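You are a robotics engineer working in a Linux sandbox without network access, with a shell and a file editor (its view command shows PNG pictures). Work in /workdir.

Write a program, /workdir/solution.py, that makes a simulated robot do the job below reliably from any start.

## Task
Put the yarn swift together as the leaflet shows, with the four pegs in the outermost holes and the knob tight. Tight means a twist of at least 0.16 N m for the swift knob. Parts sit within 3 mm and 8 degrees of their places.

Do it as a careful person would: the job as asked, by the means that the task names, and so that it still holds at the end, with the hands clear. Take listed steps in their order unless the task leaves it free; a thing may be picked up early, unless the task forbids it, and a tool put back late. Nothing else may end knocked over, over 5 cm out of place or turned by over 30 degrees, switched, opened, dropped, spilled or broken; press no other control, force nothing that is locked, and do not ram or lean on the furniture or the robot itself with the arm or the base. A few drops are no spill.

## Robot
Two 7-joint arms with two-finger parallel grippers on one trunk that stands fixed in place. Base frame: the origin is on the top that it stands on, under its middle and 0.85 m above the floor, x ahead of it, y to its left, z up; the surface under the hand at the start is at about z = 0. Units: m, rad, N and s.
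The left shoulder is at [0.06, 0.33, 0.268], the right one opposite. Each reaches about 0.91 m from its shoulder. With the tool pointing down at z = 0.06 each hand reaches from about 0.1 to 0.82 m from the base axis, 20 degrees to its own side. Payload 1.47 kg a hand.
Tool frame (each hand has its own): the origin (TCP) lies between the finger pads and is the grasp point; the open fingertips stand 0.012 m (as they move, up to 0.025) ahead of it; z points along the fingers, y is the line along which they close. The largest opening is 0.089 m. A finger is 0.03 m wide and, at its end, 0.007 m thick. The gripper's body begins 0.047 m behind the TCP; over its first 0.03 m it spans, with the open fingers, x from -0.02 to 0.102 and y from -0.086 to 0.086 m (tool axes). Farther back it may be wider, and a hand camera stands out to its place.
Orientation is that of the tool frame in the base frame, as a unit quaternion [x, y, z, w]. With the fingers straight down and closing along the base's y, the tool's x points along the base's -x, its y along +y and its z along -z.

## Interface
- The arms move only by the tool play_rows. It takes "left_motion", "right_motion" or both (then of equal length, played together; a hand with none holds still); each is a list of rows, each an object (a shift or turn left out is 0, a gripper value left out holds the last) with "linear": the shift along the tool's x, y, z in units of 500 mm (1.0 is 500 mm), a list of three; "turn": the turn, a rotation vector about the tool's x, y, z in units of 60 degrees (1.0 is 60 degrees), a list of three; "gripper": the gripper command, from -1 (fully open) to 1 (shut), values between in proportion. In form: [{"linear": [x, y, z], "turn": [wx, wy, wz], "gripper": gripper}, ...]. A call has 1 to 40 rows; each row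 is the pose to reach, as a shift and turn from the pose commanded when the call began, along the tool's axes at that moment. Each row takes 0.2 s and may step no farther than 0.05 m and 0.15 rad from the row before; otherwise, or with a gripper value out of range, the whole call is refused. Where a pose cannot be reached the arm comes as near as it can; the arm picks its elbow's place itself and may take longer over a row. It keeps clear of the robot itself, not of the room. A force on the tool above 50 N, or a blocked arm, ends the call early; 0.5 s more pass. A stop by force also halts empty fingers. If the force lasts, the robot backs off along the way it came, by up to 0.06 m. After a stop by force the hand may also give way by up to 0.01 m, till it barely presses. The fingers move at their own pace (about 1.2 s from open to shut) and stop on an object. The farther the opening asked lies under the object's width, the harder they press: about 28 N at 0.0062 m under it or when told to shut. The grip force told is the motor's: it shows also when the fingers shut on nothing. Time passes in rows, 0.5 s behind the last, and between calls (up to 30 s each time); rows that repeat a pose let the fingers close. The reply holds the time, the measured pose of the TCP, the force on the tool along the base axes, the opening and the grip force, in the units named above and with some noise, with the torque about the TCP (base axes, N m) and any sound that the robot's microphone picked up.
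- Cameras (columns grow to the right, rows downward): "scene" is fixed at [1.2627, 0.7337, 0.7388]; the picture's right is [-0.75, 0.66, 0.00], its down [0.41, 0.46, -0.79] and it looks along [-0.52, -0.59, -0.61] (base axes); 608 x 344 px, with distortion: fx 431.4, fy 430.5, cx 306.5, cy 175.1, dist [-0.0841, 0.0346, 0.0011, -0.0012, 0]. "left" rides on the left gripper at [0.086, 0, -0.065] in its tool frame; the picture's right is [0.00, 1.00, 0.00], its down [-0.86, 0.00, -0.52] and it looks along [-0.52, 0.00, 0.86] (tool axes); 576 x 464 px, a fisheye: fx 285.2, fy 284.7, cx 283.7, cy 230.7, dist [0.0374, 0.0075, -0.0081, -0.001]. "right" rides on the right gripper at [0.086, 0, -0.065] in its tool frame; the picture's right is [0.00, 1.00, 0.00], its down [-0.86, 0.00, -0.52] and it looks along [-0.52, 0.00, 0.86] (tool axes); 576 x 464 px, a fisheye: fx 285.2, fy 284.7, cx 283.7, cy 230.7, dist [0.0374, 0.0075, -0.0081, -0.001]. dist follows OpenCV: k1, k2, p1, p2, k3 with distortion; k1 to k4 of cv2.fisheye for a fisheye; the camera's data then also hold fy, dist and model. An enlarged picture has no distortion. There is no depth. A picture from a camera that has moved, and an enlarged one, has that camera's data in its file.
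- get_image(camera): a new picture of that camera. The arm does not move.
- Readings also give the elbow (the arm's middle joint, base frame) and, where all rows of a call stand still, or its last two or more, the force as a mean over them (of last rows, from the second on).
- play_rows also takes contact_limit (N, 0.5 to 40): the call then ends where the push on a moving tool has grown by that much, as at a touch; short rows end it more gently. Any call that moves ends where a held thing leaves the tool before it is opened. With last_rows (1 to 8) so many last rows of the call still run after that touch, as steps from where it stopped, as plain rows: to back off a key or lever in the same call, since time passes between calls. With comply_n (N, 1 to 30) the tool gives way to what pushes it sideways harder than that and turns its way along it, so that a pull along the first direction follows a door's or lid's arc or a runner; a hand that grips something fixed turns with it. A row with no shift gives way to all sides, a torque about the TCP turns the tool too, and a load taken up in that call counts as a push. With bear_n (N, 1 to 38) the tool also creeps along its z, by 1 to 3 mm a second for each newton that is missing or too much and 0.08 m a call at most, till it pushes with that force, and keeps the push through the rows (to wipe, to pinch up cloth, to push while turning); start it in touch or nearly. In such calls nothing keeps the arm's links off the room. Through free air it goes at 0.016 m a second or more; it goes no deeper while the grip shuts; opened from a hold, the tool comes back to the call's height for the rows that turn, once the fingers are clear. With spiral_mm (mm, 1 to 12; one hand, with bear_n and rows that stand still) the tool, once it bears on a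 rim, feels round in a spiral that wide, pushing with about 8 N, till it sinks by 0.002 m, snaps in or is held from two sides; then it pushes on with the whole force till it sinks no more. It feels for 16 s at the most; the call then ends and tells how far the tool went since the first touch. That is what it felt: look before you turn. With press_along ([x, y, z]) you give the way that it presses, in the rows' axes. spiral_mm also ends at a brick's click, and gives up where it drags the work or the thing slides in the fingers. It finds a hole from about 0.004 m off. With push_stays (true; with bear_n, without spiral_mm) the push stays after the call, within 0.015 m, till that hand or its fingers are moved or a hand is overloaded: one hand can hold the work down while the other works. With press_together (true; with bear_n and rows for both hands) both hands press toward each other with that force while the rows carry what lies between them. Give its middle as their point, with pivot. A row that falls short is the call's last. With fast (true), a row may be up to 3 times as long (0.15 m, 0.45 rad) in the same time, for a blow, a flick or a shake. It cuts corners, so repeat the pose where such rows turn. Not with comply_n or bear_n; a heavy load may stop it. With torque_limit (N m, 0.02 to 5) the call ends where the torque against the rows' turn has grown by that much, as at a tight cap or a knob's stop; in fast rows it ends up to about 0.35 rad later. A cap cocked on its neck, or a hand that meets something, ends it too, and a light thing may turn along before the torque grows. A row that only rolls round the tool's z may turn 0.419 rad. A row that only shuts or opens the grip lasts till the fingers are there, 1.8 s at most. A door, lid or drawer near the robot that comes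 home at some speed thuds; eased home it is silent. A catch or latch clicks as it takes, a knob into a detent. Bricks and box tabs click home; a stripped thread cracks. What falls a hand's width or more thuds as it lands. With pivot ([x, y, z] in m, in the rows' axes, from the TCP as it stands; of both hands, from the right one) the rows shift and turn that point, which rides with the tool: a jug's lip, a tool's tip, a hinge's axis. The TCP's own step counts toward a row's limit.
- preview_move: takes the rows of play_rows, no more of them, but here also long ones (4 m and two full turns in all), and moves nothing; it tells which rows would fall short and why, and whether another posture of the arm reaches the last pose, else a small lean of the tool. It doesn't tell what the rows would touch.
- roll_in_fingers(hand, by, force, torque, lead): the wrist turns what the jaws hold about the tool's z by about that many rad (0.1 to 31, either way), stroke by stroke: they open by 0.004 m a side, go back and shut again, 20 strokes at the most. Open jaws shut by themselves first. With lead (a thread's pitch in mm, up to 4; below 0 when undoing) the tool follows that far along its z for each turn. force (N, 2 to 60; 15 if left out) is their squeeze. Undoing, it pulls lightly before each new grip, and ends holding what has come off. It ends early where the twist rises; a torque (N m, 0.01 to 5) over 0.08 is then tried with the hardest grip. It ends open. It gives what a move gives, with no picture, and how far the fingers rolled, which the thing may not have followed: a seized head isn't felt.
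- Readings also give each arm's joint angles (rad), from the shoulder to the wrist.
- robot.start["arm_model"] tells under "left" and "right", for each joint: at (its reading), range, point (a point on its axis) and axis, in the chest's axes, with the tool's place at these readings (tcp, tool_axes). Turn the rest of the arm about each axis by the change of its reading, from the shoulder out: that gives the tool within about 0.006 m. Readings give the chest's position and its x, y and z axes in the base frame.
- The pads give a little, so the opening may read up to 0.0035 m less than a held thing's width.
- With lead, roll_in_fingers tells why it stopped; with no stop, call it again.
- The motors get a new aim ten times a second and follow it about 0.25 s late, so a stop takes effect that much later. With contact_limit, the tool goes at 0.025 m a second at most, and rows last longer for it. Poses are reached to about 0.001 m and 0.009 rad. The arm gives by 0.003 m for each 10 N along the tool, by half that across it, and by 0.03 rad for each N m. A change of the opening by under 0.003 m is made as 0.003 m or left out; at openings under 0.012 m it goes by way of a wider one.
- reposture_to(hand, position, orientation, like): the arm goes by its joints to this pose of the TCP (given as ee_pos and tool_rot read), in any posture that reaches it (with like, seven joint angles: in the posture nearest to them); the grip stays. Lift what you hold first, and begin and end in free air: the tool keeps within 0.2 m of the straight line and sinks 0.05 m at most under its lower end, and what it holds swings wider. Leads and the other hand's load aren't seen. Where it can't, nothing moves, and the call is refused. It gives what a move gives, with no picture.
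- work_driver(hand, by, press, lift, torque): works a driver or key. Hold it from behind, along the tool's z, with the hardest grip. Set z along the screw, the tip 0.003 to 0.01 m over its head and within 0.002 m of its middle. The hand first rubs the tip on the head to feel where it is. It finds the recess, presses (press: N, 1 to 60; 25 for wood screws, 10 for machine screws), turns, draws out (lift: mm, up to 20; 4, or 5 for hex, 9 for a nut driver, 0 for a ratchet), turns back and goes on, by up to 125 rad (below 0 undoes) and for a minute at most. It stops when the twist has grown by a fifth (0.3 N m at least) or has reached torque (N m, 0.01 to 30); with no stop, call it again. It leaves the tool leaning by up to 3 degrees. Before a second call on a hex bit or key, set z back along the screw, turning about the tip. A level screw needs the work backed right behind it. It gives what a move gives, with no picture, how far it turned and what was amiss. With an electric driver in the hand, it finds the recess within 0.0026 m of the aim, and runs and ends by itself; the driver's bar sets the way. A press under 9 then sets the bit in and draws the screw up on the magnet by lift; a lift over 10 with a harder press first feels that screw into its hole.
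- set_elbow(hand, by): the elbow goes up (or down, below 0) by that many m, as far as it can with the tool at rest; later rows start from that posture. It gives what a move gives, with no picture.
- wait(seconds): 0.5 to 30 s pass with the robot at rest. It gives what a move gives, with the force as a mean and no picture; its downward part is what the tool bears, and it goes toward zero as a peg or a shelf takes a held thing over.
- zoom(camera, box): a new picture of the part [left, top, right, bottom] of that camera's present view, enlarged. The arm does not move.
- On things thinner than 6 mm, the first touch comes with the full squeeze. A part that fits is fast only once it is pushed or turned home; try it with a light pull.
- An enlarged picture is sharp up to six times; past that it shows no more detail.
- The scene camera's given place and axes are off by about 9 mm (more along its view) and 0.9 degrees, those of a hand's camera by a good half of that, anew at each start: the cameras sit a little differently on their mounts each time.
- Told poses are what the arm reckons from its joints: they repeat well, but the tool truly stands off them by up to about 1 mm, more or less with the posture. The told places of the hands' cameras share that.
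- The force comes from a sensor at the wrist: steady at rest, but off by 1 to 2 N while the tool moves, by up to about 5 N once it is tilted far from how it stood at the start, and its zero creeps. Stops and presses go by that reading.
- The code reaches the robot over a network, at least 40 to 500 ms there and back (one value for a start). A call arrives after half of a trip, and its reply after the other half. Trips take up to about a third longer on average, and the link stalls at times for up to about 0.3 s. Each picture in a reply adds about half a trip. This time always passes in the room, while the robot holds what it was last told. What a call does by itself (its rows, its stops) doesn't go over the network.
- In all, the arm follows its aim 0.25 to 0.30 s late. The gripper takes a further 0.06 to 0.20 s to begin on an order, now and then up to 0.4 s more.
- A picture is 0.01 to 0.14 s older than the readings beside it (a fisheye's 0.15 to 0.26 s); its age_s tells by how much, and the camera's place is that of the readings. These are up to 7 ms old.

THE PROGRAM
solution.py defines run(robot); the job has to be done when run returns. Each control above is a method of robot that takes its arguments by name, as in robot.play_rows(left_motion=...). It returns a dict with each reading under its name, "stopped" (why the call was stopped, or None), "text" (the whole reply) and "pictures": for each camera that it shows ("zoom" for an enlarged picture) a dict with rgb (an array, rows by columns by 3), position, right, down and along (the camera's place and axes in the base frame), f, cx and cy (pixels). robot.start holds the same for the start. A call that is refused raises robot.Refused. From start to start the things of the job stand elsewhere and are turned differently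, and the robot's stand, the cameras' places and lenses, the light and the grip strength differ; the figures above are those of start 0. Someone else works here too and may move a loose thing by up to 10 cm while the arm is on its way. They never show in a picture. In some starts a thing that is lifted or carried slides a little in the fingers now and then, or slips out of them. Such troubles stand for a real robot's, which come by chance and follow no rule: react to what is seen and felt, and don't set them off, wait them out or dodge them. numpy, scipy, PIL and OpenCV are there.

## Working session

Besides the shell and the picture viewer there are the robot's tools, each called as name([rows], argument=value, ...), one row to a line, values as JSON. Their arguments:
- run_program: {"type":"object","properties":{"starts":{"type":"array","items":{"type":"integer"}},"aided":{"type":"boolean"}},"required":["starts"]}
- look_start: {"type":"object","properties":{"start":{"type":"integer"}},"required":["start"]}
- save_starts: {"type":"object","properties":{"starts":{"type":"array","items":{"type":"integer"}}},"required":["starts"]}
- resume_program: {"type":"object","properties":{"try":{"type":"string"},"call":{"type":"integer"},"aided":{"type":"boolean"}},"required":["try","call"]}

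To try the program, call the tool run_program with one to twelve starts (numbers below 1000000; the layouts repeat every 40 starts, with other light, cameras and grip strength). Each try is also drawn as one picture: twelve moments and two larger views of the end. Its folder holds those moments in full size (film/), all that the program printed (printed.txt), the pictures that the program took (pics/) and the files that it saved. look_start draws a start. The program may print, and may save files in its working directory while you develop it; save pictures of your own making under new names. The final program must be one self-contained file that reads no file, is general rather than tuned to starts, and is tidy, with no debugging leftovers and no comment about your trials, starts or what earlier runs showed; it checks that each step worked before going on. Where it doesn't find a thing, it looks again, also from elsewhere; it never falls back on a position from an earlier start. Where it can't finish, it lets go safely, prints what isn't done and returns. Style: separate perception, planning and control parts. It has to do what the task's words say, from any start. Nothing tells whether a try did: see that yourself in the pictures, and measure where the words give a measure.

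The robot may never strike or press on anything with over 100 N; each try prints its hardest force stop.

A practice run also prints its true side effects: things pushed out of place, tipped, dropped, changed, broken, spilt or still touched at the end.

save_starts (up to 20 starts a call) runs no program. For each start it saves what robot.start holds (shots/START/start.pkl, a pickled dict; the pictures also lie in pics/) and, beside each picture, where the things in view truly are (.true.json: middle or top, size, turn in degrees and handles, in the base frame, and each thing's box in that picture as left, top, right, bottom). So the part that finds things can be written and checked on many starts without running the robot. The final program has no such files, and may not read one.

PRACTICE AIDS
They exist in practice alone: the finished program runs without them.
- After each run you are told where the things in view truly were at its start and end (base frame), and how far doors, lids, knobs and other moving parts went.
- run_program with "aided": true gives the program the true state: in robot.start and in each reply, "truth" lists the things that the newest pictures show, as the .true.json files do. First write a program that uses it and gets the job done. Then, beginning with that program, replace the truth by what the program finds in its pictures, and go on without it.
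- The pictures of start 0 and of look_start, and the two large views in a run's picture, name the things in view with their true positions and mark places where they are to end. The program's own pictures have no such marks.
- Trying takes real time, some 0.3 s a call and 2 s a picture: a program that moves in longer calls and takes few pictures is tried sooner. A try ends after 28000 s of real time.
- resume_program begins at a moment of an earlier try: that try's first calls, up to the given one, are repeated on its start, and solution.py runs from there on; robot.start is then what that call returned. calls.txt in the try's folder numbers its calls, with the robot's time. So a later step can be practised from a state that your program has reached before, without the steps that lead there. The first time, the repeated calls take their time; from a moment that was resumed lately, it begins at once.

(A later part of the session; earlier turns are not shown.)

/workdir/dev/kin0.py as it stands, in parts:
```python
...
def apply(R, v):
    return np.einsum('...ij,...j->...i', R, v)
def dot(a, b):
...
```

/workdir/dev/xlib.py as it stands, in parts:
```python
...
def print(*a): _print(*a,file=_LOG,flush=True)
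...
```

View /workdir/m1.png

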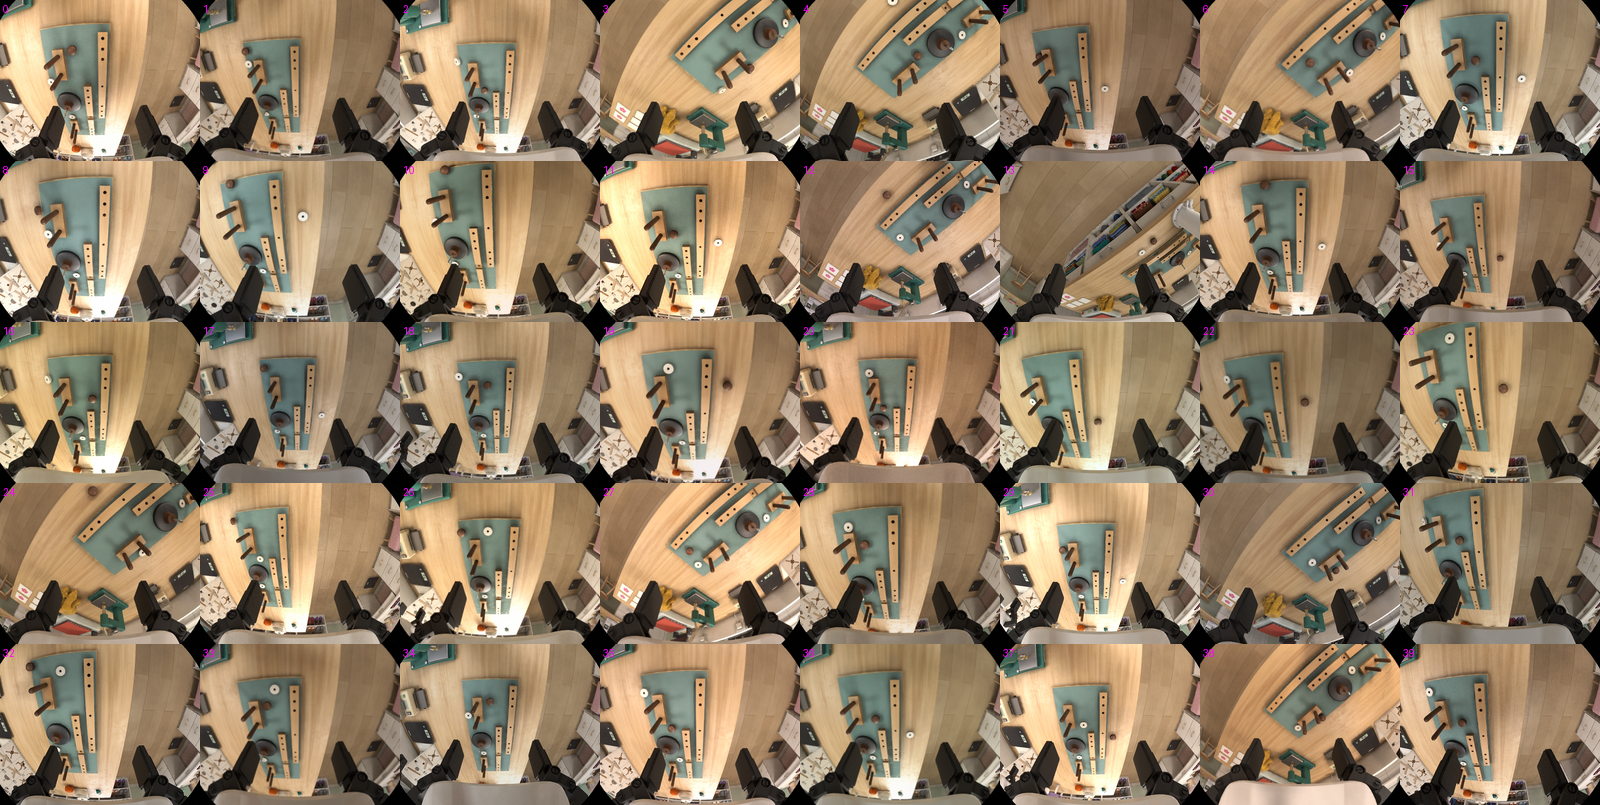

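```bash
cd /workdir && cat > src/a_base.py <<'E'
"""Puts the yarn swift together: washer, both arms, washer, knob, then the four pegs.

The file has four parts: the kit's dimensions, perception (pictures to poses), planning (poses to
arm postures) and control (postures to robot calls, and the job itself).
Poses are 4 x 4 matrices in the base frame; units are m, rad and N.
"""
import itertools
from dataclasses import dataclass, field

import cv2
import numpy as np
from scipy.spatial.transform import Rotation

# ======================================================================================
# Geometry
# ======================================================================================

X, Y, Z = AXES = np.eye(3)


def dot(a, b):
    return np.sum(a * b, axis=-1)


def length(v):
    return np.linalg.norm(v, axis=-1)


def unit(v):
    v = np.asarray(v, float)
    return v / np.maximum(length(v), 1e-12)[..., None]


def level(v):
    """The horizontal part of a vector."""
    return np.asarray(v) * [1.0, 1.0, 0.0]


def bearing(v):
    return np.arctan2(v[..., 1], v[..., 0])


def heading(angle):
    """The horizontal unit vector with this bearing."""
    return np.stack([np.cos(angle), np.sin(angle), np.zeros_like(angle)], -1)


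def wrap(angle, period=2 * np.pi):
    return (angle + period / 2) % period - period / 2


def angle_between(a, b):
    return np.arccos(np.clip(dot(unit(a), unit(b)), -1, 1))


def angle_about(axis, a, b):
    """The turn about the axis that takes a nearest to b."""
    return np.arctan2(dot(axis, np.cross(a, b)), dot(a, b) - dot(a, axis) * dot(b, axis))


def spin(axis, angle=1.0):
    """Rotation matrices about the axes, by the angles times the axes' lengths."""
    v = np.asarray(axis, float) * np.asarray(angle, float)[..., None]
    return Rotation.from_rotvec(v.reshape(-1, 3)).as_matrix().reshape(v.shape[:-1] + (3, 3))


def swing(a, b):
    """The least rotation that takes direction a to direction b."""
    axis = np.cross(a, b)
    return spin(unit(axis + 1e-9 * np.cross(a, np.roll(np.abs(a), 1) + 0.1)), angle_between(a, b))


def rotate(R, v):
    return np.einsum('...ij,...j->...i', R, v)


def pose(position=(0, 0, 0), R=AXES):
    position, R = np.asarray(position, float), np.asarray(R, float)
    T = np.zeros(np.broadcast_shapes(position.shape[:-1], R.shape[:-2]) + (4, 4))
    T[..., :3, :3], T[..., :3, 3], T[..., 3, 3] = R, position, 1.0
    return T


def origin(T):
    return T[..., :3, 3]


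def axes(T):
    return T[..., :3, :3]


def axis(T, index):
    return T[..., :3, index]


def inverse(T):
    back = axes(T).swapaxes(-1, -2)
    return pose(-rotate(back, origin(T)), back)


def place(T, points):
    """Points (n, 3) of a frame, seen from outside it; a stack of poses gives a stack of them."""
    return points @ axes(T).swapaxes(-1, -2) + origin(T)[..., None, :]


def shifted(T, offset):
    return pose(origin(T) + offset, axes(T))


def nudged(T, change, along=AXES):
    """T shifted by change[:3] and turned about its origin by change[3:], along the given axes."""
    return pose(origin(T) + change[..., :3] @ along.T, spin(change[..., 3:] @ along.T) @ axes(T))


def ring(radius, height, count=48):
    return radius * heading(np.arange(count) * 2 * np.pi / count) + height * Z


def corners(low, high):
    return np.array(list(itertools.product(*zip(low, high))), float)


def lattice(*values):
    """All combinations of the values, one to a row."""
    return np.stack(np.meshgrid(*values, indexing='ij'), -1).reshape(-1, len(values))
E
cat > /tmp/view.py <<'E'
class View:
    def __init__(self, picture, correction=np.eye(4)):
        self.rgb = picture['rgb'].astype(np.float32)
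        told = np.array([picture['right'], picture['down'], picture['along']]).T
        self.pose = pose(picture['position'], Rotation.from_matrix(told).as_matrix()) @ correction
        self.focal = np.array([picture['f'], picture.get('fy', picture['f'])])
        self.centre = np.array([picture['cx'], picture['cy']])
        self.model, self.dist = picture.get('model'), picture.get('dist')
    def project(self, points):
        local = (points - origin(self.pose)) @ axes(self.pose)
        flat = local[..., :2] / np.maximum(local[..., 2:], 1e-3)
        r2 = np.minimum(dot(flat, flat), 1e6)[..., None]
        if self.model == 'fisheye':
            r = np.sqrt(r2) + 1e-9
            angle = np.arctan(r)
            flat = flat / r * angle * np.polyval([*self.dist[::-1], 1], angle ** 2)
        elif self.model:
            k1, k2, p1, p2, k3 = self.dist
            flat = flat * np.polyval([k3, k2, k1, 1], r2) + 2 * flat * (flat @ [p2, p1])[..., None] + r2 * [p2, p1]
        return flat * self.focal + self.centre
E
cat src/a_base.py /tmp/view.py > /tmp/t.py; cat >> /tmp/t.py <<'E'
import pickle,json
np.set_printoptions(precision=2,suppress=True,linewidth=200)
B=[3,4,6,12,13,24,27,30,38]
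def feat(c): c=np.log(np.asarray(c,float)+8); return np.stack([c[...,1],c[...,0]-c[...,1],c[...,2]-c[...,1]],-1)
for cam in ('scene','hand'):
  F=[];T=[]
  for s in range(40):
    st=pickle.load(open(f'shots/{s}/start.pkl','rb')); c=cam if cam=='scene' else 'right' if s in B else 'left'
    v=View(st['pictures'][c]); t=json.load(open(f'shots/{s}/pics/000_scene.true.json'))['things']
    b=[x for x in t if x['name']=='swift kit board'][0]; Tb=pose([*b['centre'][:2],0.009],spin(Z,np.radians(b['yaw'])))
    def col(P):
        u=v.project(P).round().astype(int); ok=(u>0).all(1)&(u[:,0]<v.rgb.shape[1])&(u[:,1]<v.rgb.shape[0]); return v.rgb[u[ok,1],u[ok,0]]
    f=feat(col(place(Tb,lattice(np.linspace(-.3,.3,40),np.linspace(-.1,.1,20),[0])))); f=f[f[:,1]<np.percentile(f[:,1],50)]
    w=feat(col(place(Tb,lattice(np.linspace(-.3,.3,40),[-.16,.16],[-.009]))))
    F.append(np.median(f,0)); T.append(np.median(w,0))
  F=np.array(F);T=np.array(T)
  print(cam,'felt',F.min(0),np.median(F,0),F.max(0),' table-felt',(T-F).min(0),np.median(T-F,0),(T-F).max(0))
E
python3 /tmp/t.py
```

```text
Traceback (most recent call last):
  File "/tmp/t.py", line 155, in <module>
    b=[x for x in t if x['name']=='swift kit board'][0]; Tb=pose([*b['centre'][:2],0.009],spin(Z,np.radians(b['yaw'])))
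      ~~~~~~~~~~~~~~~~~~~~~~~~~~~~~~~~~~~~~~~~~~~~~~^^^
IndexError: list index out of range
```

```bash
cd /workdir && python3 - <<'E'
import json,pickle
from PIL import Image, ImageDraw
for s in range(40):
    t=json.load(open(f'shots/{s}/pics/000_scene.true.json'))['things']
    n=[x['name'] for x in t if 'swift' in x['name'] or 'washer' in x['name']]
    if len(n)!=12: print(s,n)
W,H=228,129
im=Image.new('RGB',(W*7,H*6))
for s in range(40):
    st=pickle.load(open(f'shots/{s}/start.pkl','rb'))
    a=Image.fromarray(st['pictures']['scene']['rgb']).resize((W,H),Image.LANCZOS); ImageDraw.Draw(a).text((3,3),str(s),fill=(255,0,255)); im.paste(a,(W*(s%7),H*(s//7)))
im.save('m1.png')
E
```

```text
0 ['swift arm', 'swift arm', 'nylon washer', 'nylon washer', 'swift peg', 'swift peg', 'swift peg', 'swift peg', 'swift knob', 'swift foot']
1 ['swift arm', 'swift arm', 'nylon washer', 'nylon washer', 'swift peg', 'swift peg', 'swift peg', 'swift peg', 'swift knob']
2 ['swift arm', 'swift arm', 'nylon washer', 'nylon washer', 'swift peg', 'swift peg', 'swift peg', 'swift peg', 'swift knob']
5 ['swift arm', 'swift arm', 'nylon washer', 'nylon washer', 'swift peg', 'swift peg', 'swift peg', 'swift peg', 'swift knob']
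7 ['swift arm', 'swift arm', 'nylon washer', 'nylon washer', 'swift peg', 'swift peg', 'swift peg', 'swift peg', 'swift knob', 'swift foot']
8 ['swift arm', 'swift arm', 'nylon washer', 'nylon washer', 'swift peg', 'swift peg', 'swift peg', 'swift peg', 'swift knob']
9 ['swift arm', 'swift arm', 'nylon washer', 'nylon washer', 'swift peg', 'swift peg', 'swift peg', 'swift peg', 'swift knob']
10 ['swift arm', 'swift arm', 'nylon washer', 'nylon washer', 'swift peg', 'swift peg', 'swift peg', 'swift peg', 'swift knob', 'swift kit board']
11 ['swift arm', 'swift arm', 'nylon washer', 'nylon washer', 'swift peg', 'swift peg', 'swift peg', 'swift peg', 'swift knob']
14 ['swift arm', 'swift arm', 'nylon washer', 'nylon washer', 'swift peg', 'swift peg', 'swift peg', 'swift peg', 'swift knob']
15 ['swift arm', 'swift arm', 'nylon washer', 'nylon washer', 'swift peg', 'swift peg', 'swift peg', 'swift peg', 'swift knob', 'swift foot']
16 ['swift arm', 'swift arm', 'nylon washer', 'nylon washer', 'swift peg', 'swift peg', 'swift peg', 'swift peg', 'swift knob']
17 ['swift arm', 'swift arm', 'nylon washer', 'nylon washer', 'swift peg', 'swift peg', 'swift peg', 'swift peg', 'swift knob']
18 ['swift arm', 'swift arm', 'nylon washer', 'nylon washer', 'swift peg', 'swift peg', 'swift peg', 'swift peg', 'swift knob']
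19 ['swift arm', 'swift arm', 'nylon washer', 'nylon washer', 'swift peg', 'swift peg', 'swift peg', 'swift peg', 'swift knob', 'swift kit board']
20 ['swift arm', 'swift arm', 'nylon washer', 'nylon washer', 'swift peg', 'swift peg', 'swift peg', 'swift peg', 'swift knob']
21 ['swift arm', 'swift arm', 'nylon washer', 'nylon washer', 'swift peg', 'swift peg', 'swift peg', 'swift peg', 'swift knob']
22 ['swift arm', 'swift arm', 'nylon washer', 'nylon washer', 'swift peg', 'swift peg', 'swift peg', 'swift peg', 'swift knob']
23 ['swift arm', 'swift arm', 'nylon washer', 'nylon washer', 'swift peg', 'swift peg', 'swift peg', 'swift peg', 'swift knob']
25 ['swift arm', 'swift arm', 'nylon washer', 'nylon washer', 'swift peg', 'swift peg', 'swift peg', 'swift peg', 'swift knob']
26 ['swift arm', 'swift arm', 'nylon washer', 'nylon washer', 'swift peg', 'swift peg', 'swift peg', 'swift peg', 'swift knob', 'swift foot']
28 ['swift arm', 'swift arm', 'nylon washer', 'nylon washer', 'swift peg', 'swift peg', 'swift peg', 'swift peg', 'swift knob']
29 ['swift arm', 'swift arm', 'nylon washer', 'nylon washer', 'swift peg', 'swift peg', 'swift peg', 'swift peg', 'swift knob', 'swift foot']
31 ['swift arm', 'swift arm', 'nylon washer', 'nylon washer', 'swift peg', 'swift peg', 'swift peg', 'swift peg', 'swift knob']
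32 ['swift arm', 'swift arm', 'nylon washer', 'nylon washer', 'swift peg', 'swift peg', 'swift peg', 'swift peg', 'swift knob']
33 ['swift arm', 'swift arm', 'nylon washer', 'nylon washer', 'swift peg', 'swift peg', 'swift peg', 'swift peg', 'swift knob']
34 ['swift arm', 'swift arm', 'nylon washer', 'nylon washer', 'swift peg', 'swift peg', 'swift peg', 'swift peg', 'swift knob']
35 ['swift arm', 'swift arm', 'nylon washer', 'nylon washer', 'swift peg', 'swift peg', 'swift peg', 'swift peg', 'swift knob']
36 ['swift arm', 'swift arm', 'nylon washer', 'nylon washer', 'swift peg', 'swift peg', 'swift peg', 'swift peg', 'swift knob']
37 ['swift arm', 'swift arm', 'nylon washer', 'nylon washer', 'swift peg', 'swift peg', 'swift peg', 'swift peg', 'swift knob']
39 ['swift arm', 'swift arm', 'nylon washer', 'nylon washer', 'swift peg', 'swift peg', 'swift peg', 'swift peg', 'swift knob']
```

View /workdir/m1.png

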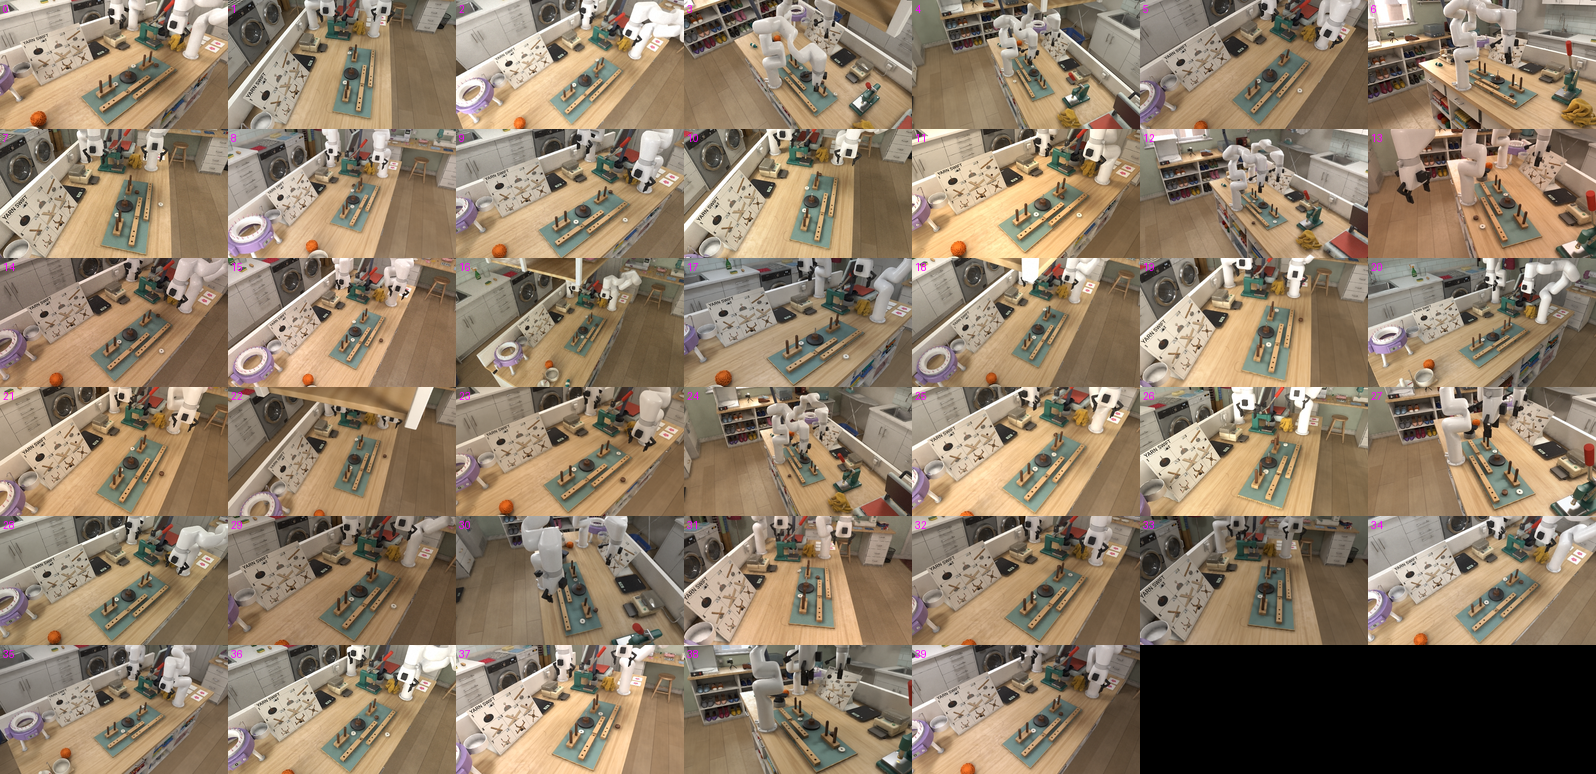

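```bash
cd /workdir && cat > dev/truth.py <<'E'
import json,pickle,numpy as np
B=[3,4,6,12,13,24,27,30,38]
def board_of(s): return ([0.288,-0.277,0.009],np.radians(-45)) if s%40 in B else ([0.65,0.242,0.009],np.pi)
def foot_of(s): return [0.327,-0.238,0.009] if s%40 in B else [0.65,0.187,0.009]
def things_of(s): return [x for x in json.load(open(f'/workdir/shots/{s%40}/pics/000_scene.true.json'))['things'] if x['name'] in ('swift arm','nylon washer','swift peg','swift knob')]
def start_of(s): return pickle.load(open(f'/workdir/shots/{s}/start.pkl','rb'))
E
cat src/a_base.py /tmp/view.py dev/truth.py > /tmp/t.py; cat >> /tmp/t.py <<'E'
np.set_printoptions(precision=2,suppress=True,linewidth=200)
def feat(c): c=np.log(np.asarray(c,float)+8); return np.stack([c[...,1],c[...,0]-c[...,1],c[...,2]-c[...,1]],-1)
for cam in ('scene','hand'):
  F=[];T=[]
  for s in range(40):
    st=start_of(s); c=cam if cam=='scene' else 'right' if s in B else 'left'
    v=View(st['pictures'][c]); p,yaw=board_of(s); Tb=pose(p,spin(Z,yaw))
    def col(P):
        u=v.project(P).round().astype(int); ok=(u>0).all(1)&(u[:,0]<v.rgb.shape[1])&(u[:,1]<v.rgb.shape[0]); return v.rgb[u[ok,1],u[ok,0]]
    f=feat(col(place(Tb,lattice(np.linspace(-.3,.3,40),np.linspace(-.1,.1,20),[0])))); f=f[f[:,1]<np.percentile(f[:,1],40)]
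    w=feat(col(place(Tb,lattice(np.linspace(-.3,.3,40),[-.16,.16],[-.009]))))
    F.append(np.median(f,0)); T.append(np.median(w,0))
  F=np.array(F);T=np.array(T)
  print(cam,'felt',F.min(0),np.median(F,0),F.max(0),' table-felt',(T-F).min(0),np.median(T-F,0),(T-F).max(0))
D=pickle.load(open('runs/014_start0/data.pkl','rb'))
def at(i,x,y): return np.median(feat(D[i]['pic']['rgb'][int(y*576/330)-2:int(y*576/330)+3,int(x*576/330)-2:int(x*576/330)+3]).reshape(-1,3),0)
for i,pts in {16:dict(felt=(200,25),disc=(130,95),disc_hl=(215,110),hubtop=(150,160),hubside=(150,125),wood=(60,205),woodside=(60,185),table=(280,30),washer=(25,15),finger=(10,280)),
              18:dict(felt=(50,100),shadow=(250,130),knob=(170,210),knobside=(170,128),knobhl=(130,165),peg=(290,60)),
              19:dict(felt=(50,50),shadow=(180,100),knob=(150,200),knobside=(150,130),knobhl=(225,225)),
              20:dict(felt=(30,250),top=(130,200),side=(170,125),table=(250,50),hole=(170,195),holewall=(170,218),shadow=(95,235)),
              22:dict(felt=(150,40),peg=(105,220),peg2=(232,200),pegtop=(88,295),rack=(160,160),rackside=(160,128),table=(160,280),knob=(75,85)),
              24:dict(felt=(160,90),wood=(50,180),notch=(140,205),hole=(150,187),side=(50,140),shadow=(100,240))}.items():
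    f=at(i,*pts['felt']); print(i,'felt',f,' '.join(f'{k}{at(i,*p)-f}' for k,p in pts.items() if k!='felt'))
E
python3 /tmp/t.py
```

```text
scene felt [ 4.6  -0.2  -0.14] [ 4.85 -0.15 -0.08] [ 5.07 -0.05 -0.01]  table-felt [ 0.19  0.3  -0.26] [ 0.26  0.34 -0.22] [ 0.42  0.36 -0.16]
hand felt [ 4.71 -0.19 -0.16] [ 4.91 -0.13 -0.08] [ 5.09 -0.06 -0.02]  table-felt [ 0.23  0.2  -0.23] [ 0.31  0.32 -0.17] [ 0.41  0.34 -0.13]
16 felt [ 5.12 -0.11 -0.08] disc[-0.86  0.2   0.04] disc_hl[-0.73  0.18  0.02] hubtop[-0.83  0.51 -0.27] hubside[-0.81  0.52 -0.29] wood[ 0.03  0.37 -0.27] woodside[-0.02  0.37 -0.27] table[ 0.16  0.32 -0.23] washer[ 0.27  0.2  -0.04] finger[-1.06  0.23 -0.05]
18 felt [ 5.12 -0.11 -0.08] shadow[-0.64  0.01 -0.02] knob[-0.61  0.47 -0.22] knobside[-0.97  0.4  -0.21] knobhl[-0.25  0.35 -0.06] peg[-0.65  0.47 -0.27]
19 felt [ 5.06 -0.12 -0.09] shadow[-0.36 -0.01  0.  ] knob[-0.53  0.47 -0.16] knobside[-1.07  0.23 -0.09] knobhl[-0.22  0.31 -0.01]
20 felt [ 4.98 -0.12 -0.1 ] top[0.49 0.16 0.02] side[ 0.34  0.24 -0.07] table[ 0.27  0.3  -0.2 ] hole[-0.96  0.08 -0.07] holewall[-0.12  0.21 -0.05] shadow[-0.44  0.   -0.03]
22 felt [ 5.11 -0.11 -0.07] peg[-0.93  0.5  -0.32] peg2[-1.23  0.45 -0.27] pegtop[-0.31  0.35 -0.1 ] rack[ 0.11  0.32 -0.15] rackside[-0.69  0.4  -0.36] table[ 0.28  0.27 -0.17] knob[-0.64  0.45 -0.17]
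24 felt [ 5.05 -0.09 -0.08] wood[ 0.18  0.33 -0.23] notch[ 0.18  0.32 -0.26] hole[ 0.12  0.34 -0.28] side[-0.39  0.35 -0.28] shadow[ 0.01 -0.01 -0.01]
```

```bash
cd /workdir && python3 - <<'E'
import pickle,numpy as np,cv2
from PIL import Image
D=pickle.load(open('runs/014_start0/data.pkl','rb'))
def g(a): return (255*(a/255.)**0.7).astype('u1')
def c(i,y0,y1,x0,x1): return cv2.resize(g(D[i]['pic']['rgb'][y0:y1,x0:x1]),(int(520*(x1-x0)/(y1-y0)),520),interpolation=cv2.INTER_CUBIC)
r1=np.hstack([c(17,60,430,130,460),c(22,250,540,100,230),c(21,160,440,240,360),c(19,190,510,150,450)])
r2=np.hstack([c(24,230,420,180,440),c(20,190,490,150,440),c(23,240,390,180,400)[:,:300]])
w=max(r1.shape[1],r2.shape[1]); o=np.zeros((1040,w,3),'u1'); o[:520,:r1.shape[1]]=r1; o[520:,:r2.shape[1]]=r2
Image.fromarray(o).save('m1.png')
E
grep -l . runs/*/calls.txt | head -20; ls runs/00[6-9]*/pics runs/01[0-3]*/pics | grep -c zoom.png
```

```text
runs/003_start0/calls.txt
runs/004_start0/calls.txt
runs/005_start0/calls.txt
runs/006_start0/calls.txt
runs/007_start0/calls.txt
runs/008_start0/calls.txt
runs/009_start0/calls.txt
runs/010_start0/calls.txt
runs/011_start0/calls.txt
runs/012_start0/calls.txt
runs/013_start0/calls.txt
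runs/014_start0/calls.txt
26
```

View /workdir/m1.png

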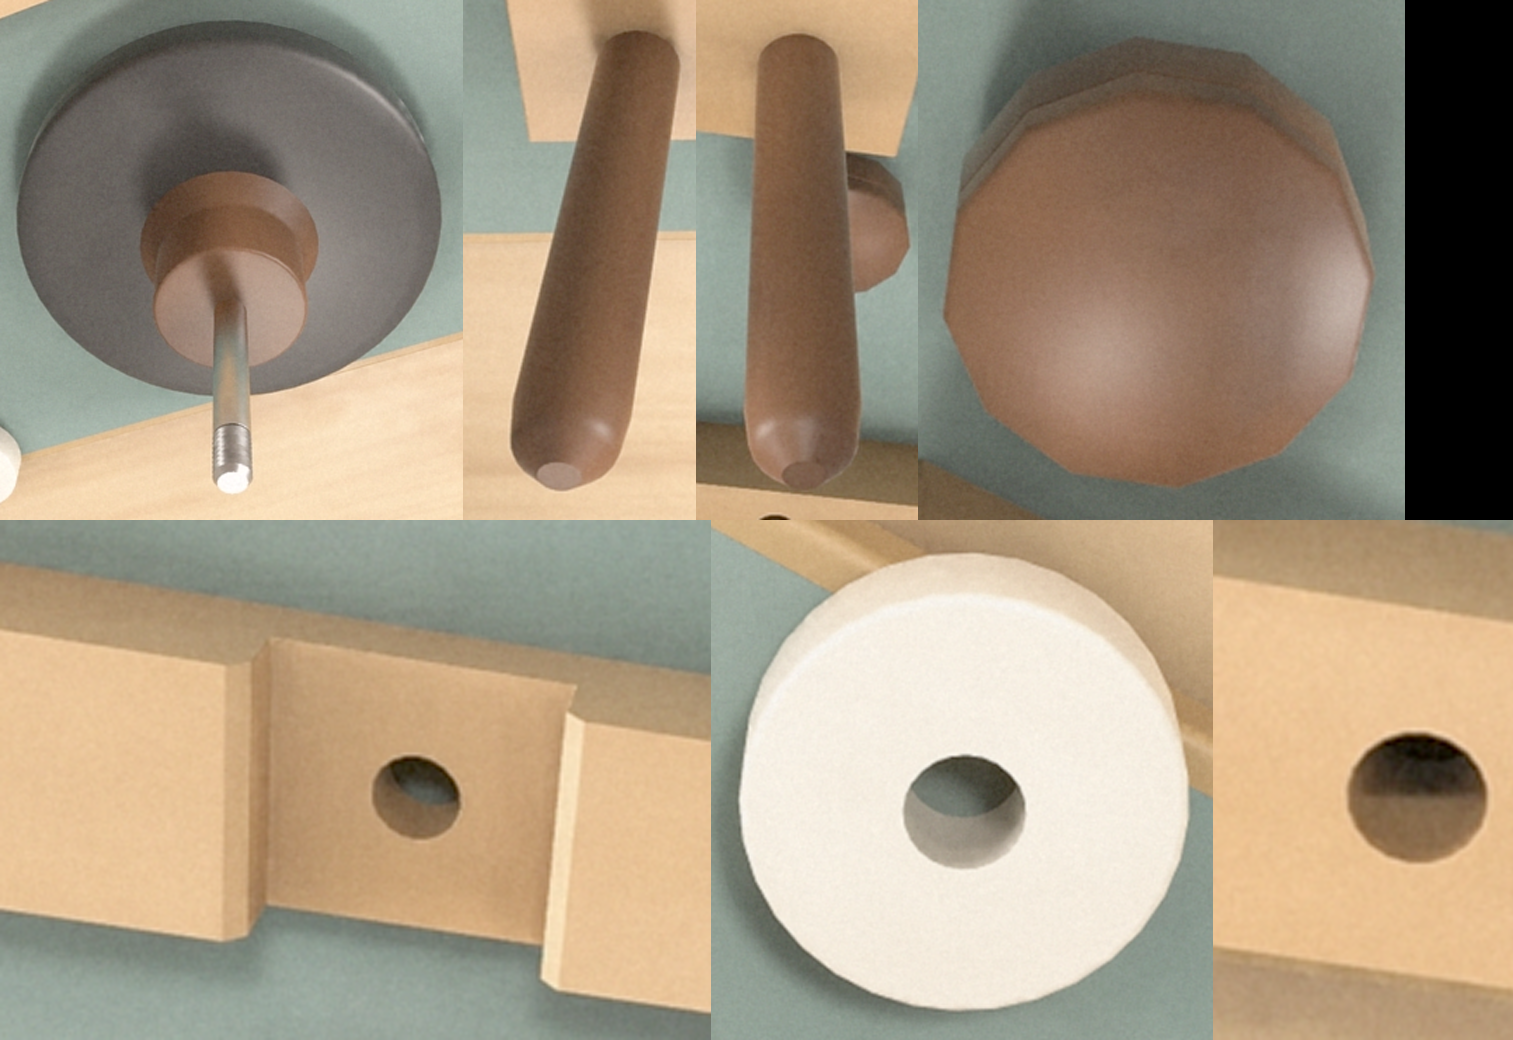

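```bash
cd /workdir && cat > src/c_fit.py <<'E'


# ======================================================================================
# Perception: cameras and outline fitting
# ======================================================================================

class View:
    """One picture with its camera's place and lens."""

    def __init__(self, picture, correction=np.eye(4)):
        told = np.array([picture['right'], picture['down'], picture['along']]).T
        self.pose = pose(picture['position'], Rotation.from_matrix(told).as_matrix()) @ correction
        self.focal = np.array([picture['f'], picture.get('fy', picture['f'])])
        self.centre = np.array([picture['cx'], picture['cy']])
        self.model, self.dist = picture.get('model'), picture.get('dist')
        self.rgb = cv2.GaussianBlur(picture['rgb'].astype(np.float32), (0, 0), 0.7)
        self.log = np.log(self.rgb + 8)
        self.clear = np.zeros(self.rgb.shape[:2], np.float32)      # 1 where nothing known is in the way
        self.clear[3:-3, 3:-3] = 1
        if self.model == 'fisheye':
            rows, columns = np.indices(self.clear.shape)
            self.clear[np.hypot(columns - self.centre[0], rows - self.centre[1]) > 1.02 * self.focal[0]] = 0

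    def project(self, points):
        local = (points - origin(self.pose)) @ axes(self.pose)
        flat = local[..., :2] / np.maximum(local[..., 2:], 1e-3)
        r2 = dot(flat, flat)[..., None]
        if self.model == 'fisheye':
            r = np.sqrt(r2) + 1e-9
            flat = flat / r * np.arctan(r) * np.polyval([*self.dist[::-1], 1], np.arctan(r) ** 2)
        elif self.model:
            k1, k2, p1, p2, k3 = self.dist
            r2 = np.minimum(r2, 1.5)
            flat = flat * (np.polyval([k3, k2, k1, 1], r2) + 2 * (flat @ [p2, p1])[..., None]) + r2 * [p2, p1]
        return np.clip(flat * self.focal + self.centre, -9000, 9000)

    def scale(self, point):
        """Pixels to the metre at that point."""
        return self.focal[0] / max((point - origin(self.pose)) @ axis(self.pose, 2), 0.03)

    def hide(self, clouds, margin=3):
        """Marks the pixels behind these convex bodies as unusable."""
        for cloud in clouds:
            cloud = cloud[(cloud - origin(self.pose)) @ axis(self.pose, 2) > 0.004]
            if len(cloud) > 2:
                hull = cv2.convexHull(self.project(cloud).astype(np.int32))
                cv2.fillConvexPoly(self.clear, hull, 0)
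                cv2.polylines(self.clear, [hull], True, 0, 2 * margin)
        return self

    def sees(self, points):
        return sample(self.clear, self.project(points)) > 0.99


def sample(image, pixels):
    """The image's values at an array of (column, row) places; zero outside."""
    flat = pixels.reshape(-1, 2).astype(np.float32)
    padded = np.pad(flat, ((0, 1024 - len(flat) % 1024), (0, 0))).reshape(-1, 1024, 2)
    values = cv2.remap(image, padded, None, cv2.INTER_LINEAR)
    return values.reshape(-1, *image.shape[2:])[:len(flat)].reshape(pixels.shape[:-1] + image.shape[2:])


def quarter_turn(v):
    return np.stack([v[..., 1], -v[..., 0]], -1)


def silhouette(view, T, clouds, count):
    """Points on the outline of a union of convex bodies, and the outward directions in the picture."""
    hulls = []
    for cloud in clouds:
        pixels = view.project(place(T, cloud)).astype(np.float32)
        order = cv2.convexHull(pixels, returnPoints=False)[:, 0]
        hulls.append((cloud[order], pixels[order], length(np.roll(pixels[order], -1, 0) - pixels[order])))
    step = sum(sides.sum() for *_, sides in hulls) / count + 1e-6
    points, normals = [], []
    for cloud, pixels, sides in hulls:
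        ends = np.cumsum(sides)
        run = np.arange(step / 2, ends[-1], step)
        this = np.searchsorted(ends, run)
        following = (this + 1) % len(cloud)
        share = (1 - (ends[this] - run) / sides[this])[:, None]
        spots = pixels[this] + share * (pixels[following] - pixels[this])
        bare = np.ones(len(run), bool)
        for _, other, _ in hulls:
            if other is not pixels:
                outward = unit(quarter_turn(np.roll(other, -1, 0) - other))
                bare &= dot(spots[:, None] - other, outward).max(1) > 1.0
        points.append((cloud[this] + share * (cloud[following] - cloud[this]))[bare])
        normals.append(unit(quarter_turn(pixels[following] - pixels[this]))[bare])
    return np.concatenate(points), np.concatenate(normals)


def outline(view, shape, T):
    """The shape's edges that the view shows at pose T: points in its own frame, normals in the picture."""
    found = [silhouette(view, T, clouds, 90) for clouds in shape.bodies]
    if len(shape.edges):
        eye = origin(inverse(T) @ view.pose)
        points, tangent, outward, face = shape.edges.swapaxes(0, 1)
        facing = (dot(unit(eye - points), face) > 0.2) | (length(face) == 0)
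        spots, ahead, aside = (view.project(place(T, points + 1e-4 * v)) for v in (0, tangent, outward))
        normals = unit(quarter_turn(ahead - spots))
        normals *= np.sign(dot(normals, aside - spots))[:, None]
        found.append((points[facing], normals[facing]))
    points, normals = (np.concatenate(part) for part in zip(*found))
    seen = view.sees(place(T, points))
    return points[seen], normals[seen]


def coarse_fit(views, shape, guess, spread, along):
    """Cross-entropy search for the pose whose outline has the shape's tone inside it."""
    random = np.random.default_rng(0)
    free = spread > 0
    mean, cover = np.zeros(6), np.diag(spread[free] ** 2)
    tones = [view.log @ np.float32(shape.tone) for view in views]
    for blur in np.geomspace(np.clip(0.4 * spread[:3].max(), 0.0008, 0.003), 0.0004, 6):
        changes = np.tile(mean, (500, 1))
        changes[1:, free] += random.multivariate_normal(np.zeros(free.sum()), cover, 499)
        poses = nudged(guess, changes, along)
        scores = [-0.004 * length(changes[:, free] / spread[free]) ** 2]
        for view, tone in zip(views, tones):
            points, normals = outline(view, shape, poses[0])
            if len(points) > 8:
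                sigma = np.clip(blur * view.scale(origin(poses[0])), 0.8, 14)
                soft = cv2.GaussianBlur(tone, (0, 0), sigma)
                keep = np.unique(np.linspace(0, len(points) - 1, 160).astype(int))
                spots, across = view.project(place(poses, points[keep])), 1.3 * sigma * normals[keep]
                step = np.tanh((sample(soft, spots - across) - sample(soft, spots + across)) / 0.3)
                scores.append((step * sample(view.clear, spots + across) * sample(view.clear, spots - across)).mean(1))
        elite = changes[np.argsort(-sum(scores))[:30]]
        mean = elite[:10].mean(0)
        cover = 0.15 * cover + 1.2 * np.atleast_2d(np.cov(elite[:, free].T))
    return nudged(guess, mean, along)


def find_edges(view, shape, spots, normals, reach):
    """Along each normal, the offset of the best colour edge, and how far it can be trusted (0 to 1)."""
    steps = np.arange(-reach - 3, reach + 4)
    line = spots[:, None] + steps[:, None] * normals[:, None]
    colour = sum(sample(view.rgb, line + side * quarter_turn(normals)[:, None]) for side in (-1.2, 0, 1.2)) / 3
    tone = np.log(colour + 8) @ shape.tone
    slope = length(colour[:, 3:-1] - colour[:, 1:-3])
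    drop = tone[:, :-4] - tone[:, 4:]
    before, here, after = slope[:, :-2], slope[:, 1:-1], slope[:, 2:]
    trust = np.tanh(here / 14) * (0.2 + 0.8 * np.tanh(np.maximum(drop[:, 1:-1], 0) / 0.12))
    trust *= (here >= before) & (here >= after)
    best = np.argmax(trust * np.exp(-0.7 * (steps[3:-3] / reach) ** 2), 1)[:, None]
    before, here, after, trust = (np.take_along_axis(v, best, 1)[:, 0] for v in (before, here, after, trust))
    return steps[3:-3][best[:, 0]] + np.clip(0.5 * (after - before) / (2 * here - before - after + 1e-6), -1, 1), trust


@dataclass
class Fit:
    pose: np.ndarray
    support: float          # the share of the visible outline that lies on edges, in the worst view
    error: np.ndarray       # how loosely the edges fix the pose (shift and turn)


def fit(views, shape, guess, spread, along=AXES, search=True):
    """The shape's pose near the guess; spread is the guess's doubt in shift and turn, 0 where it is fixed."""
    spread = np.array(spread, float)
    T = coarse_fit(views, shape, guess, spread, along) if search else guess
    probes = np.diag(spread) * 1e-3
    for reach in (8, 6, 4, 4, 3, 3, 3):
        offset = np.concatenate([origin(T) - origin(guess), Rotation.from_matrix(axes(T) @ axes(guess).T).as_rotvec()])
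        offset = (offset.reshape(2, 3) @ along).ravel() / np.where(spread > 0, spread, np.inf)
        rows, targets, shares = [np.eye(6)], [-offset], []
        for view in views:
            points, normals = outline(view, shape, T)
            if len(points) < 12:
                continue
            spots = view.project(place(T, points))
            gaps, trust = find_edges(view, shape, spots, normals, reach)
            slopes = dot(view.project(place(nudged(T, probes, along), points)) - spots, normals).T * 1e3
            root = np.sqrt(trust / (1 + (gaps / (0.2 * reach)) ** 2) ** 1.5)
            rows.append(slopes * root[:, None])
            targets.append(gaps * root)
            slack = 0.8 + 0.0002 * view.scale(origin(T))
            shares.append(np.mean((np.abs(gaps) < slack) * np.minimum(trust / 0.6, 1)))
        A, b = np.concatenate(rows), np.concatenate(targets)
        doubt = np.linalg.inv(A.T @ A)
        T = nudged(T, doubt @ A.T @ b * spread, along)
    return Fit(T, min(shares, default=0.0), np.sqrt(np.diag(doubt)) * spread)
E
cat > src/b_kit.py <<'E'


# ======================================================================================
# The kit and the gripper: dimensions and shapes
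# ======================================================================================

BOARD_SIZE = np.array([0.66, 0.25, 0.009])
RACK_TOP = 0.022                        # above the board
HUB_TOP, SPINDLE_TOP = 0.045, 0.098     # above the foot's sole
WASHER_RADIUS, WASHER_HEIGHT = 0.017, 0.010
ARM_SIZE = np.array([0.4, 0.03, 0.02])
HOLES = np.array([0.110, 0.145, 0.180])  # from an arm's middle, on both sides
KNOB_RADIUS, KNOB_HEIGHT = 0.017, 0.023
PEG_RADIUS, PEG_LENGTH, TENON = 0.0085, 0.113, 0.017

FULL_OPENING = 0.0889

# Weights on log red, green and blue under which a material stands out from its surroundings.
WHITE, BROWN, WOOD, BLACK = (1.0, -2.0, 2.0), (3.0, -5.3, 2.0), (0.5, 1.5, -1.0), (-0.3, -0.4, -0.3)


def lathe(*profile, count=48):
    """A convex body of revolution from (radius, height) pairs in mm."""
    return np.concatenate([ring(r / 1000, h / 1000, count) for r, h in profile])


def straight_edge(a, b, outward, face=(0, 0, 0), count=8):
    """Rows of point, tangent, direction out of the material, and normal of the face that shows the edge."""
    a, b = np.array(a, float), np.array(b, float)
    points = a + (b - a) * (np.arange(count)[:, None] + 0.5) / count
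    return np.stack(np.broadcast_arrays(points, unit(b - a), np.array(outward, float), np.array(face, float)), 1)


def hole_edge(centre, radius, face, count=16):
    spokes = ring(1.0, 0.0, count)
    return np.stack(np.broadcast_arrays(centre + radius * spokes, np.cross(Z, spokes), -spokes, face), 1)


@dataclass
class Shape:
    """How a thing looks: its tone, groups of convex bodies that each give one outline, and fixed edges."""
    tone: tuple
    bodies: list = field(default_factory=list)
    edges: np.ndarray = field(default_factory=lambda: np.zeros((0, 4, 3)))


def fingertip(opening):
    """How far the fingertips stand ahead of the TCP."""
    return -0.0296 + np.sqrt(0.055 ** 2 - (opening / 2 - 0.009) ** 2)
E
cat > dev/dims.py <<'E'
exec(open('/workdir/src/a_base.py').read()); exec(open('/workdir/src/b_kit.py').read()); exec(open('/workdir/src/c_fit.py').read())
import pickle
from PIL import Image
np.set_printoptions(precision=2,suppress=True,linewidth=200)
def draw(view,shape,T,crop=True,size=400):
    S=3; im=cv2.resize(view.rgb.astype('u1'),None,fx=S,fy=S,interpolation=cv2.INTER_CUBIC)
    p,n=outline(view,shape,T); s=view.project(place(T,p)); g,t=find_edges(view,shape,s,n,3)
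    for a,gi,ti in zip(s,g,t): cv2.circle(im,tuple(((a+.5)*S-.5).round().astype(int)),3,(0,255,0) if abs(gi)<1 and ti>.4 else (255,0,0),-1)
    if crop and len(s):
        c=(s.min(0)+s.max(0))/2*S; h=(np.ptp(s,axis=0).max()/2+15)*S; im=cv2.getRectSubPix(im,(int(2*h),int(2*h)),tuple(c))
    return cv2.resize(im,(size,size),interpolation=cv2.INTER_AREA)
def sheet(ims,cols=4,name='m1.png'):
    ims=ims+[0*ims[0]]*(-len(ims)%cols); Image.fromarray(np.vstack([np.hstack(ims[i:i+cols]) for i in range(0,len(ims),cols)])).save('/workdir/'+name)
def fit_dims(make,x0,sig,cases,reaches=(10,8,6,4,3,3,3,3)):
    """make(x,k)->(shape,T) for case k; linearised via nearest point on the perturbed outline."""
    x=np.array(x0,float); sig=np.array(sig,float)
    for reach in reaches:
        A=[np.diag(1/sig)];b=[(x0-x)/sig];res=[]
        for k,v in enumerate(cases):
            sh,T=make(x,k); p,n=outline(v,sh,T); s=v.project(place(T,p)); g,t=find_edges(v,sh,s,n,reach); J=[]
            for j in range(len(x)):
                h=sig[j]*0.02; x2=x.copy(); x2[j]+=h; sh2,T2=make(x2,k); p2,n2=outline(v,sh2,T2); s2=v.project(place(T2,p2))
                i=length(s[:,None]-s2).argmin(1); d=dot(s2[i]-s,unit(n+n2[i])); J.append(np.where(length(s2[i]-s)<4,d/h,0))
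            r=np.sqrt(t/(1+(g/(0.25*reach))**2)**1.5)*2; A.append(np.array(J).T*r[:,None]); b.append(g*r); res.append(np.median(np.abs(g[t>.4])))
        A=np.concatenate(A);b=np.concatenate(b); C=np.linalg.inv(A.T@A); x=x+C@A.T@b
    return x,np.sqrt(np.diag(C)),np.array(res)
D=pickle.load(open('/workdir/runs/014_start0/data.pkl','rb')); C0=np.load('/workdir/dev/corr0.npy')
def toolT(r,h): return pose(r[h+'_ee_pos'],Rotation.from_quat(r[h+'_tool_rot']).as_matrix())
E
cat > /tmp/t.py <<'E'
exec(open('/workdir/dev/dims.py').read())
print([round(fingertip(w)*1000,1) for w in (0.0888,.05,.034,.017)])
def fingers(x,w):
    a1,t1,dt,dp,ap,sp,ab,tb,db,af,df=x[:11]; s=w*500; tip=fingertip(w)*1000; E=[]
    for m in (1,-1):
        def e(a,b,o,c): E.append(straight_edge(np.array(a)*[1,m,1]/1000,np.array(b)*[1,m,1]/1000,np.array(o)*[1,m,1],count=c))
        e((a1,s+t1,tip-3),(a1,s+t1,tip-14),Y,10)
        e((a1-1,s+2.8,tip+dt),(a1-1,s+6.2,tip+dt),Z,8)
        e((11,s+sp,tip-dp),(-11,s+sp,tip-dp),-Y,12)
        e((-ap,s+sp,tip-5),(-ap,s+sp,tip-34),-Y,14)
        e((ab,s+tb,tip-12),(ab,s+tb,tip-34),Y,14)
        if w<0.06: e((ab,s+11,tip-db),(ab,s+13.3,tip-db),Z,5)
        e((-af,s+2.6,tip-df),(-af,s+5,tip-df),-X,5)
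    return Shape(BLACK,edges=np.concatenate(E))
idx=[2,3,4,5,0,1]
views=[View(D[i]['pic']) for i in idx]
def make(x,k):
    d=D[idx[k]]; h=d['hand']; C=C0 if h=='left' else pose(x[11:14]/1000,spin(np.radians(x[14:17])))
    v=views[k]; return fingers(x,d['read'][h+'_width']), v.pose@inverse(C)@inverse(v.pose)@toolT(d['read'],h)
x0=np.array([16,7,0,1,15,0,8,14,9,16,40,0,0,0,0,0,0.])
for k in (1,5):
    v=views[k]; d=D[idx[k]]; T=toolT(d['read'],d['hand']); M=inverse(T)@v.pose
    f=fit([v],fingers(x0,.05),v.pose@inverse(M),[.004]*3+[.015]*3); C=inverse(v.pose@inverse(f.pose)@T)@v.pose; C=inverse(M)@inverse(f.pose)@v.pose
    print(f.support,origin(C)*1000,np.degrees(Rotation.from_matrix(axes(C)).as_rotvec()))
x0[11:14]=origin(C)*1000; x0[14:]=np.degrees(Rotation.from_matrix(axes(C)).as_rotvec())
x,s,r=fit_dims(make,x0,[1]*11+[3]*3+[1]*3,views); print(x,s,r,sep='\n')
sheet([draw(v,*make(x,k),size=520) for k,v in enumerate(views)],3)
E
python3 /tmp/t.py
```

```text
[np.float64(12.5), np.float64(23.0), np.float64(24.8), np.float64(25.4)]
0.8433431377573408 [-1.12 -6.76  1.29] [ 0.12 -0.18  0.47]
0.904330191586379 [-0.23  2.22  6.88] [0.6  0.36 0.38]
[16.19  6.54 -2.76  2.64 14.17 -0.2   7.75 13.76 10.7  16.2  40.62 -0.17  3.54  5.94  0.52  0.32  0.36]
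[0.1  0.05 0.11 0.07 0.1  0.03 0.11 0.07 0.14 0.3  0.12 0.12 0.19 0.09 0.11 0.05 0.03]
[0.75 1.21 1.27 0.32 0.11 0.27]
```

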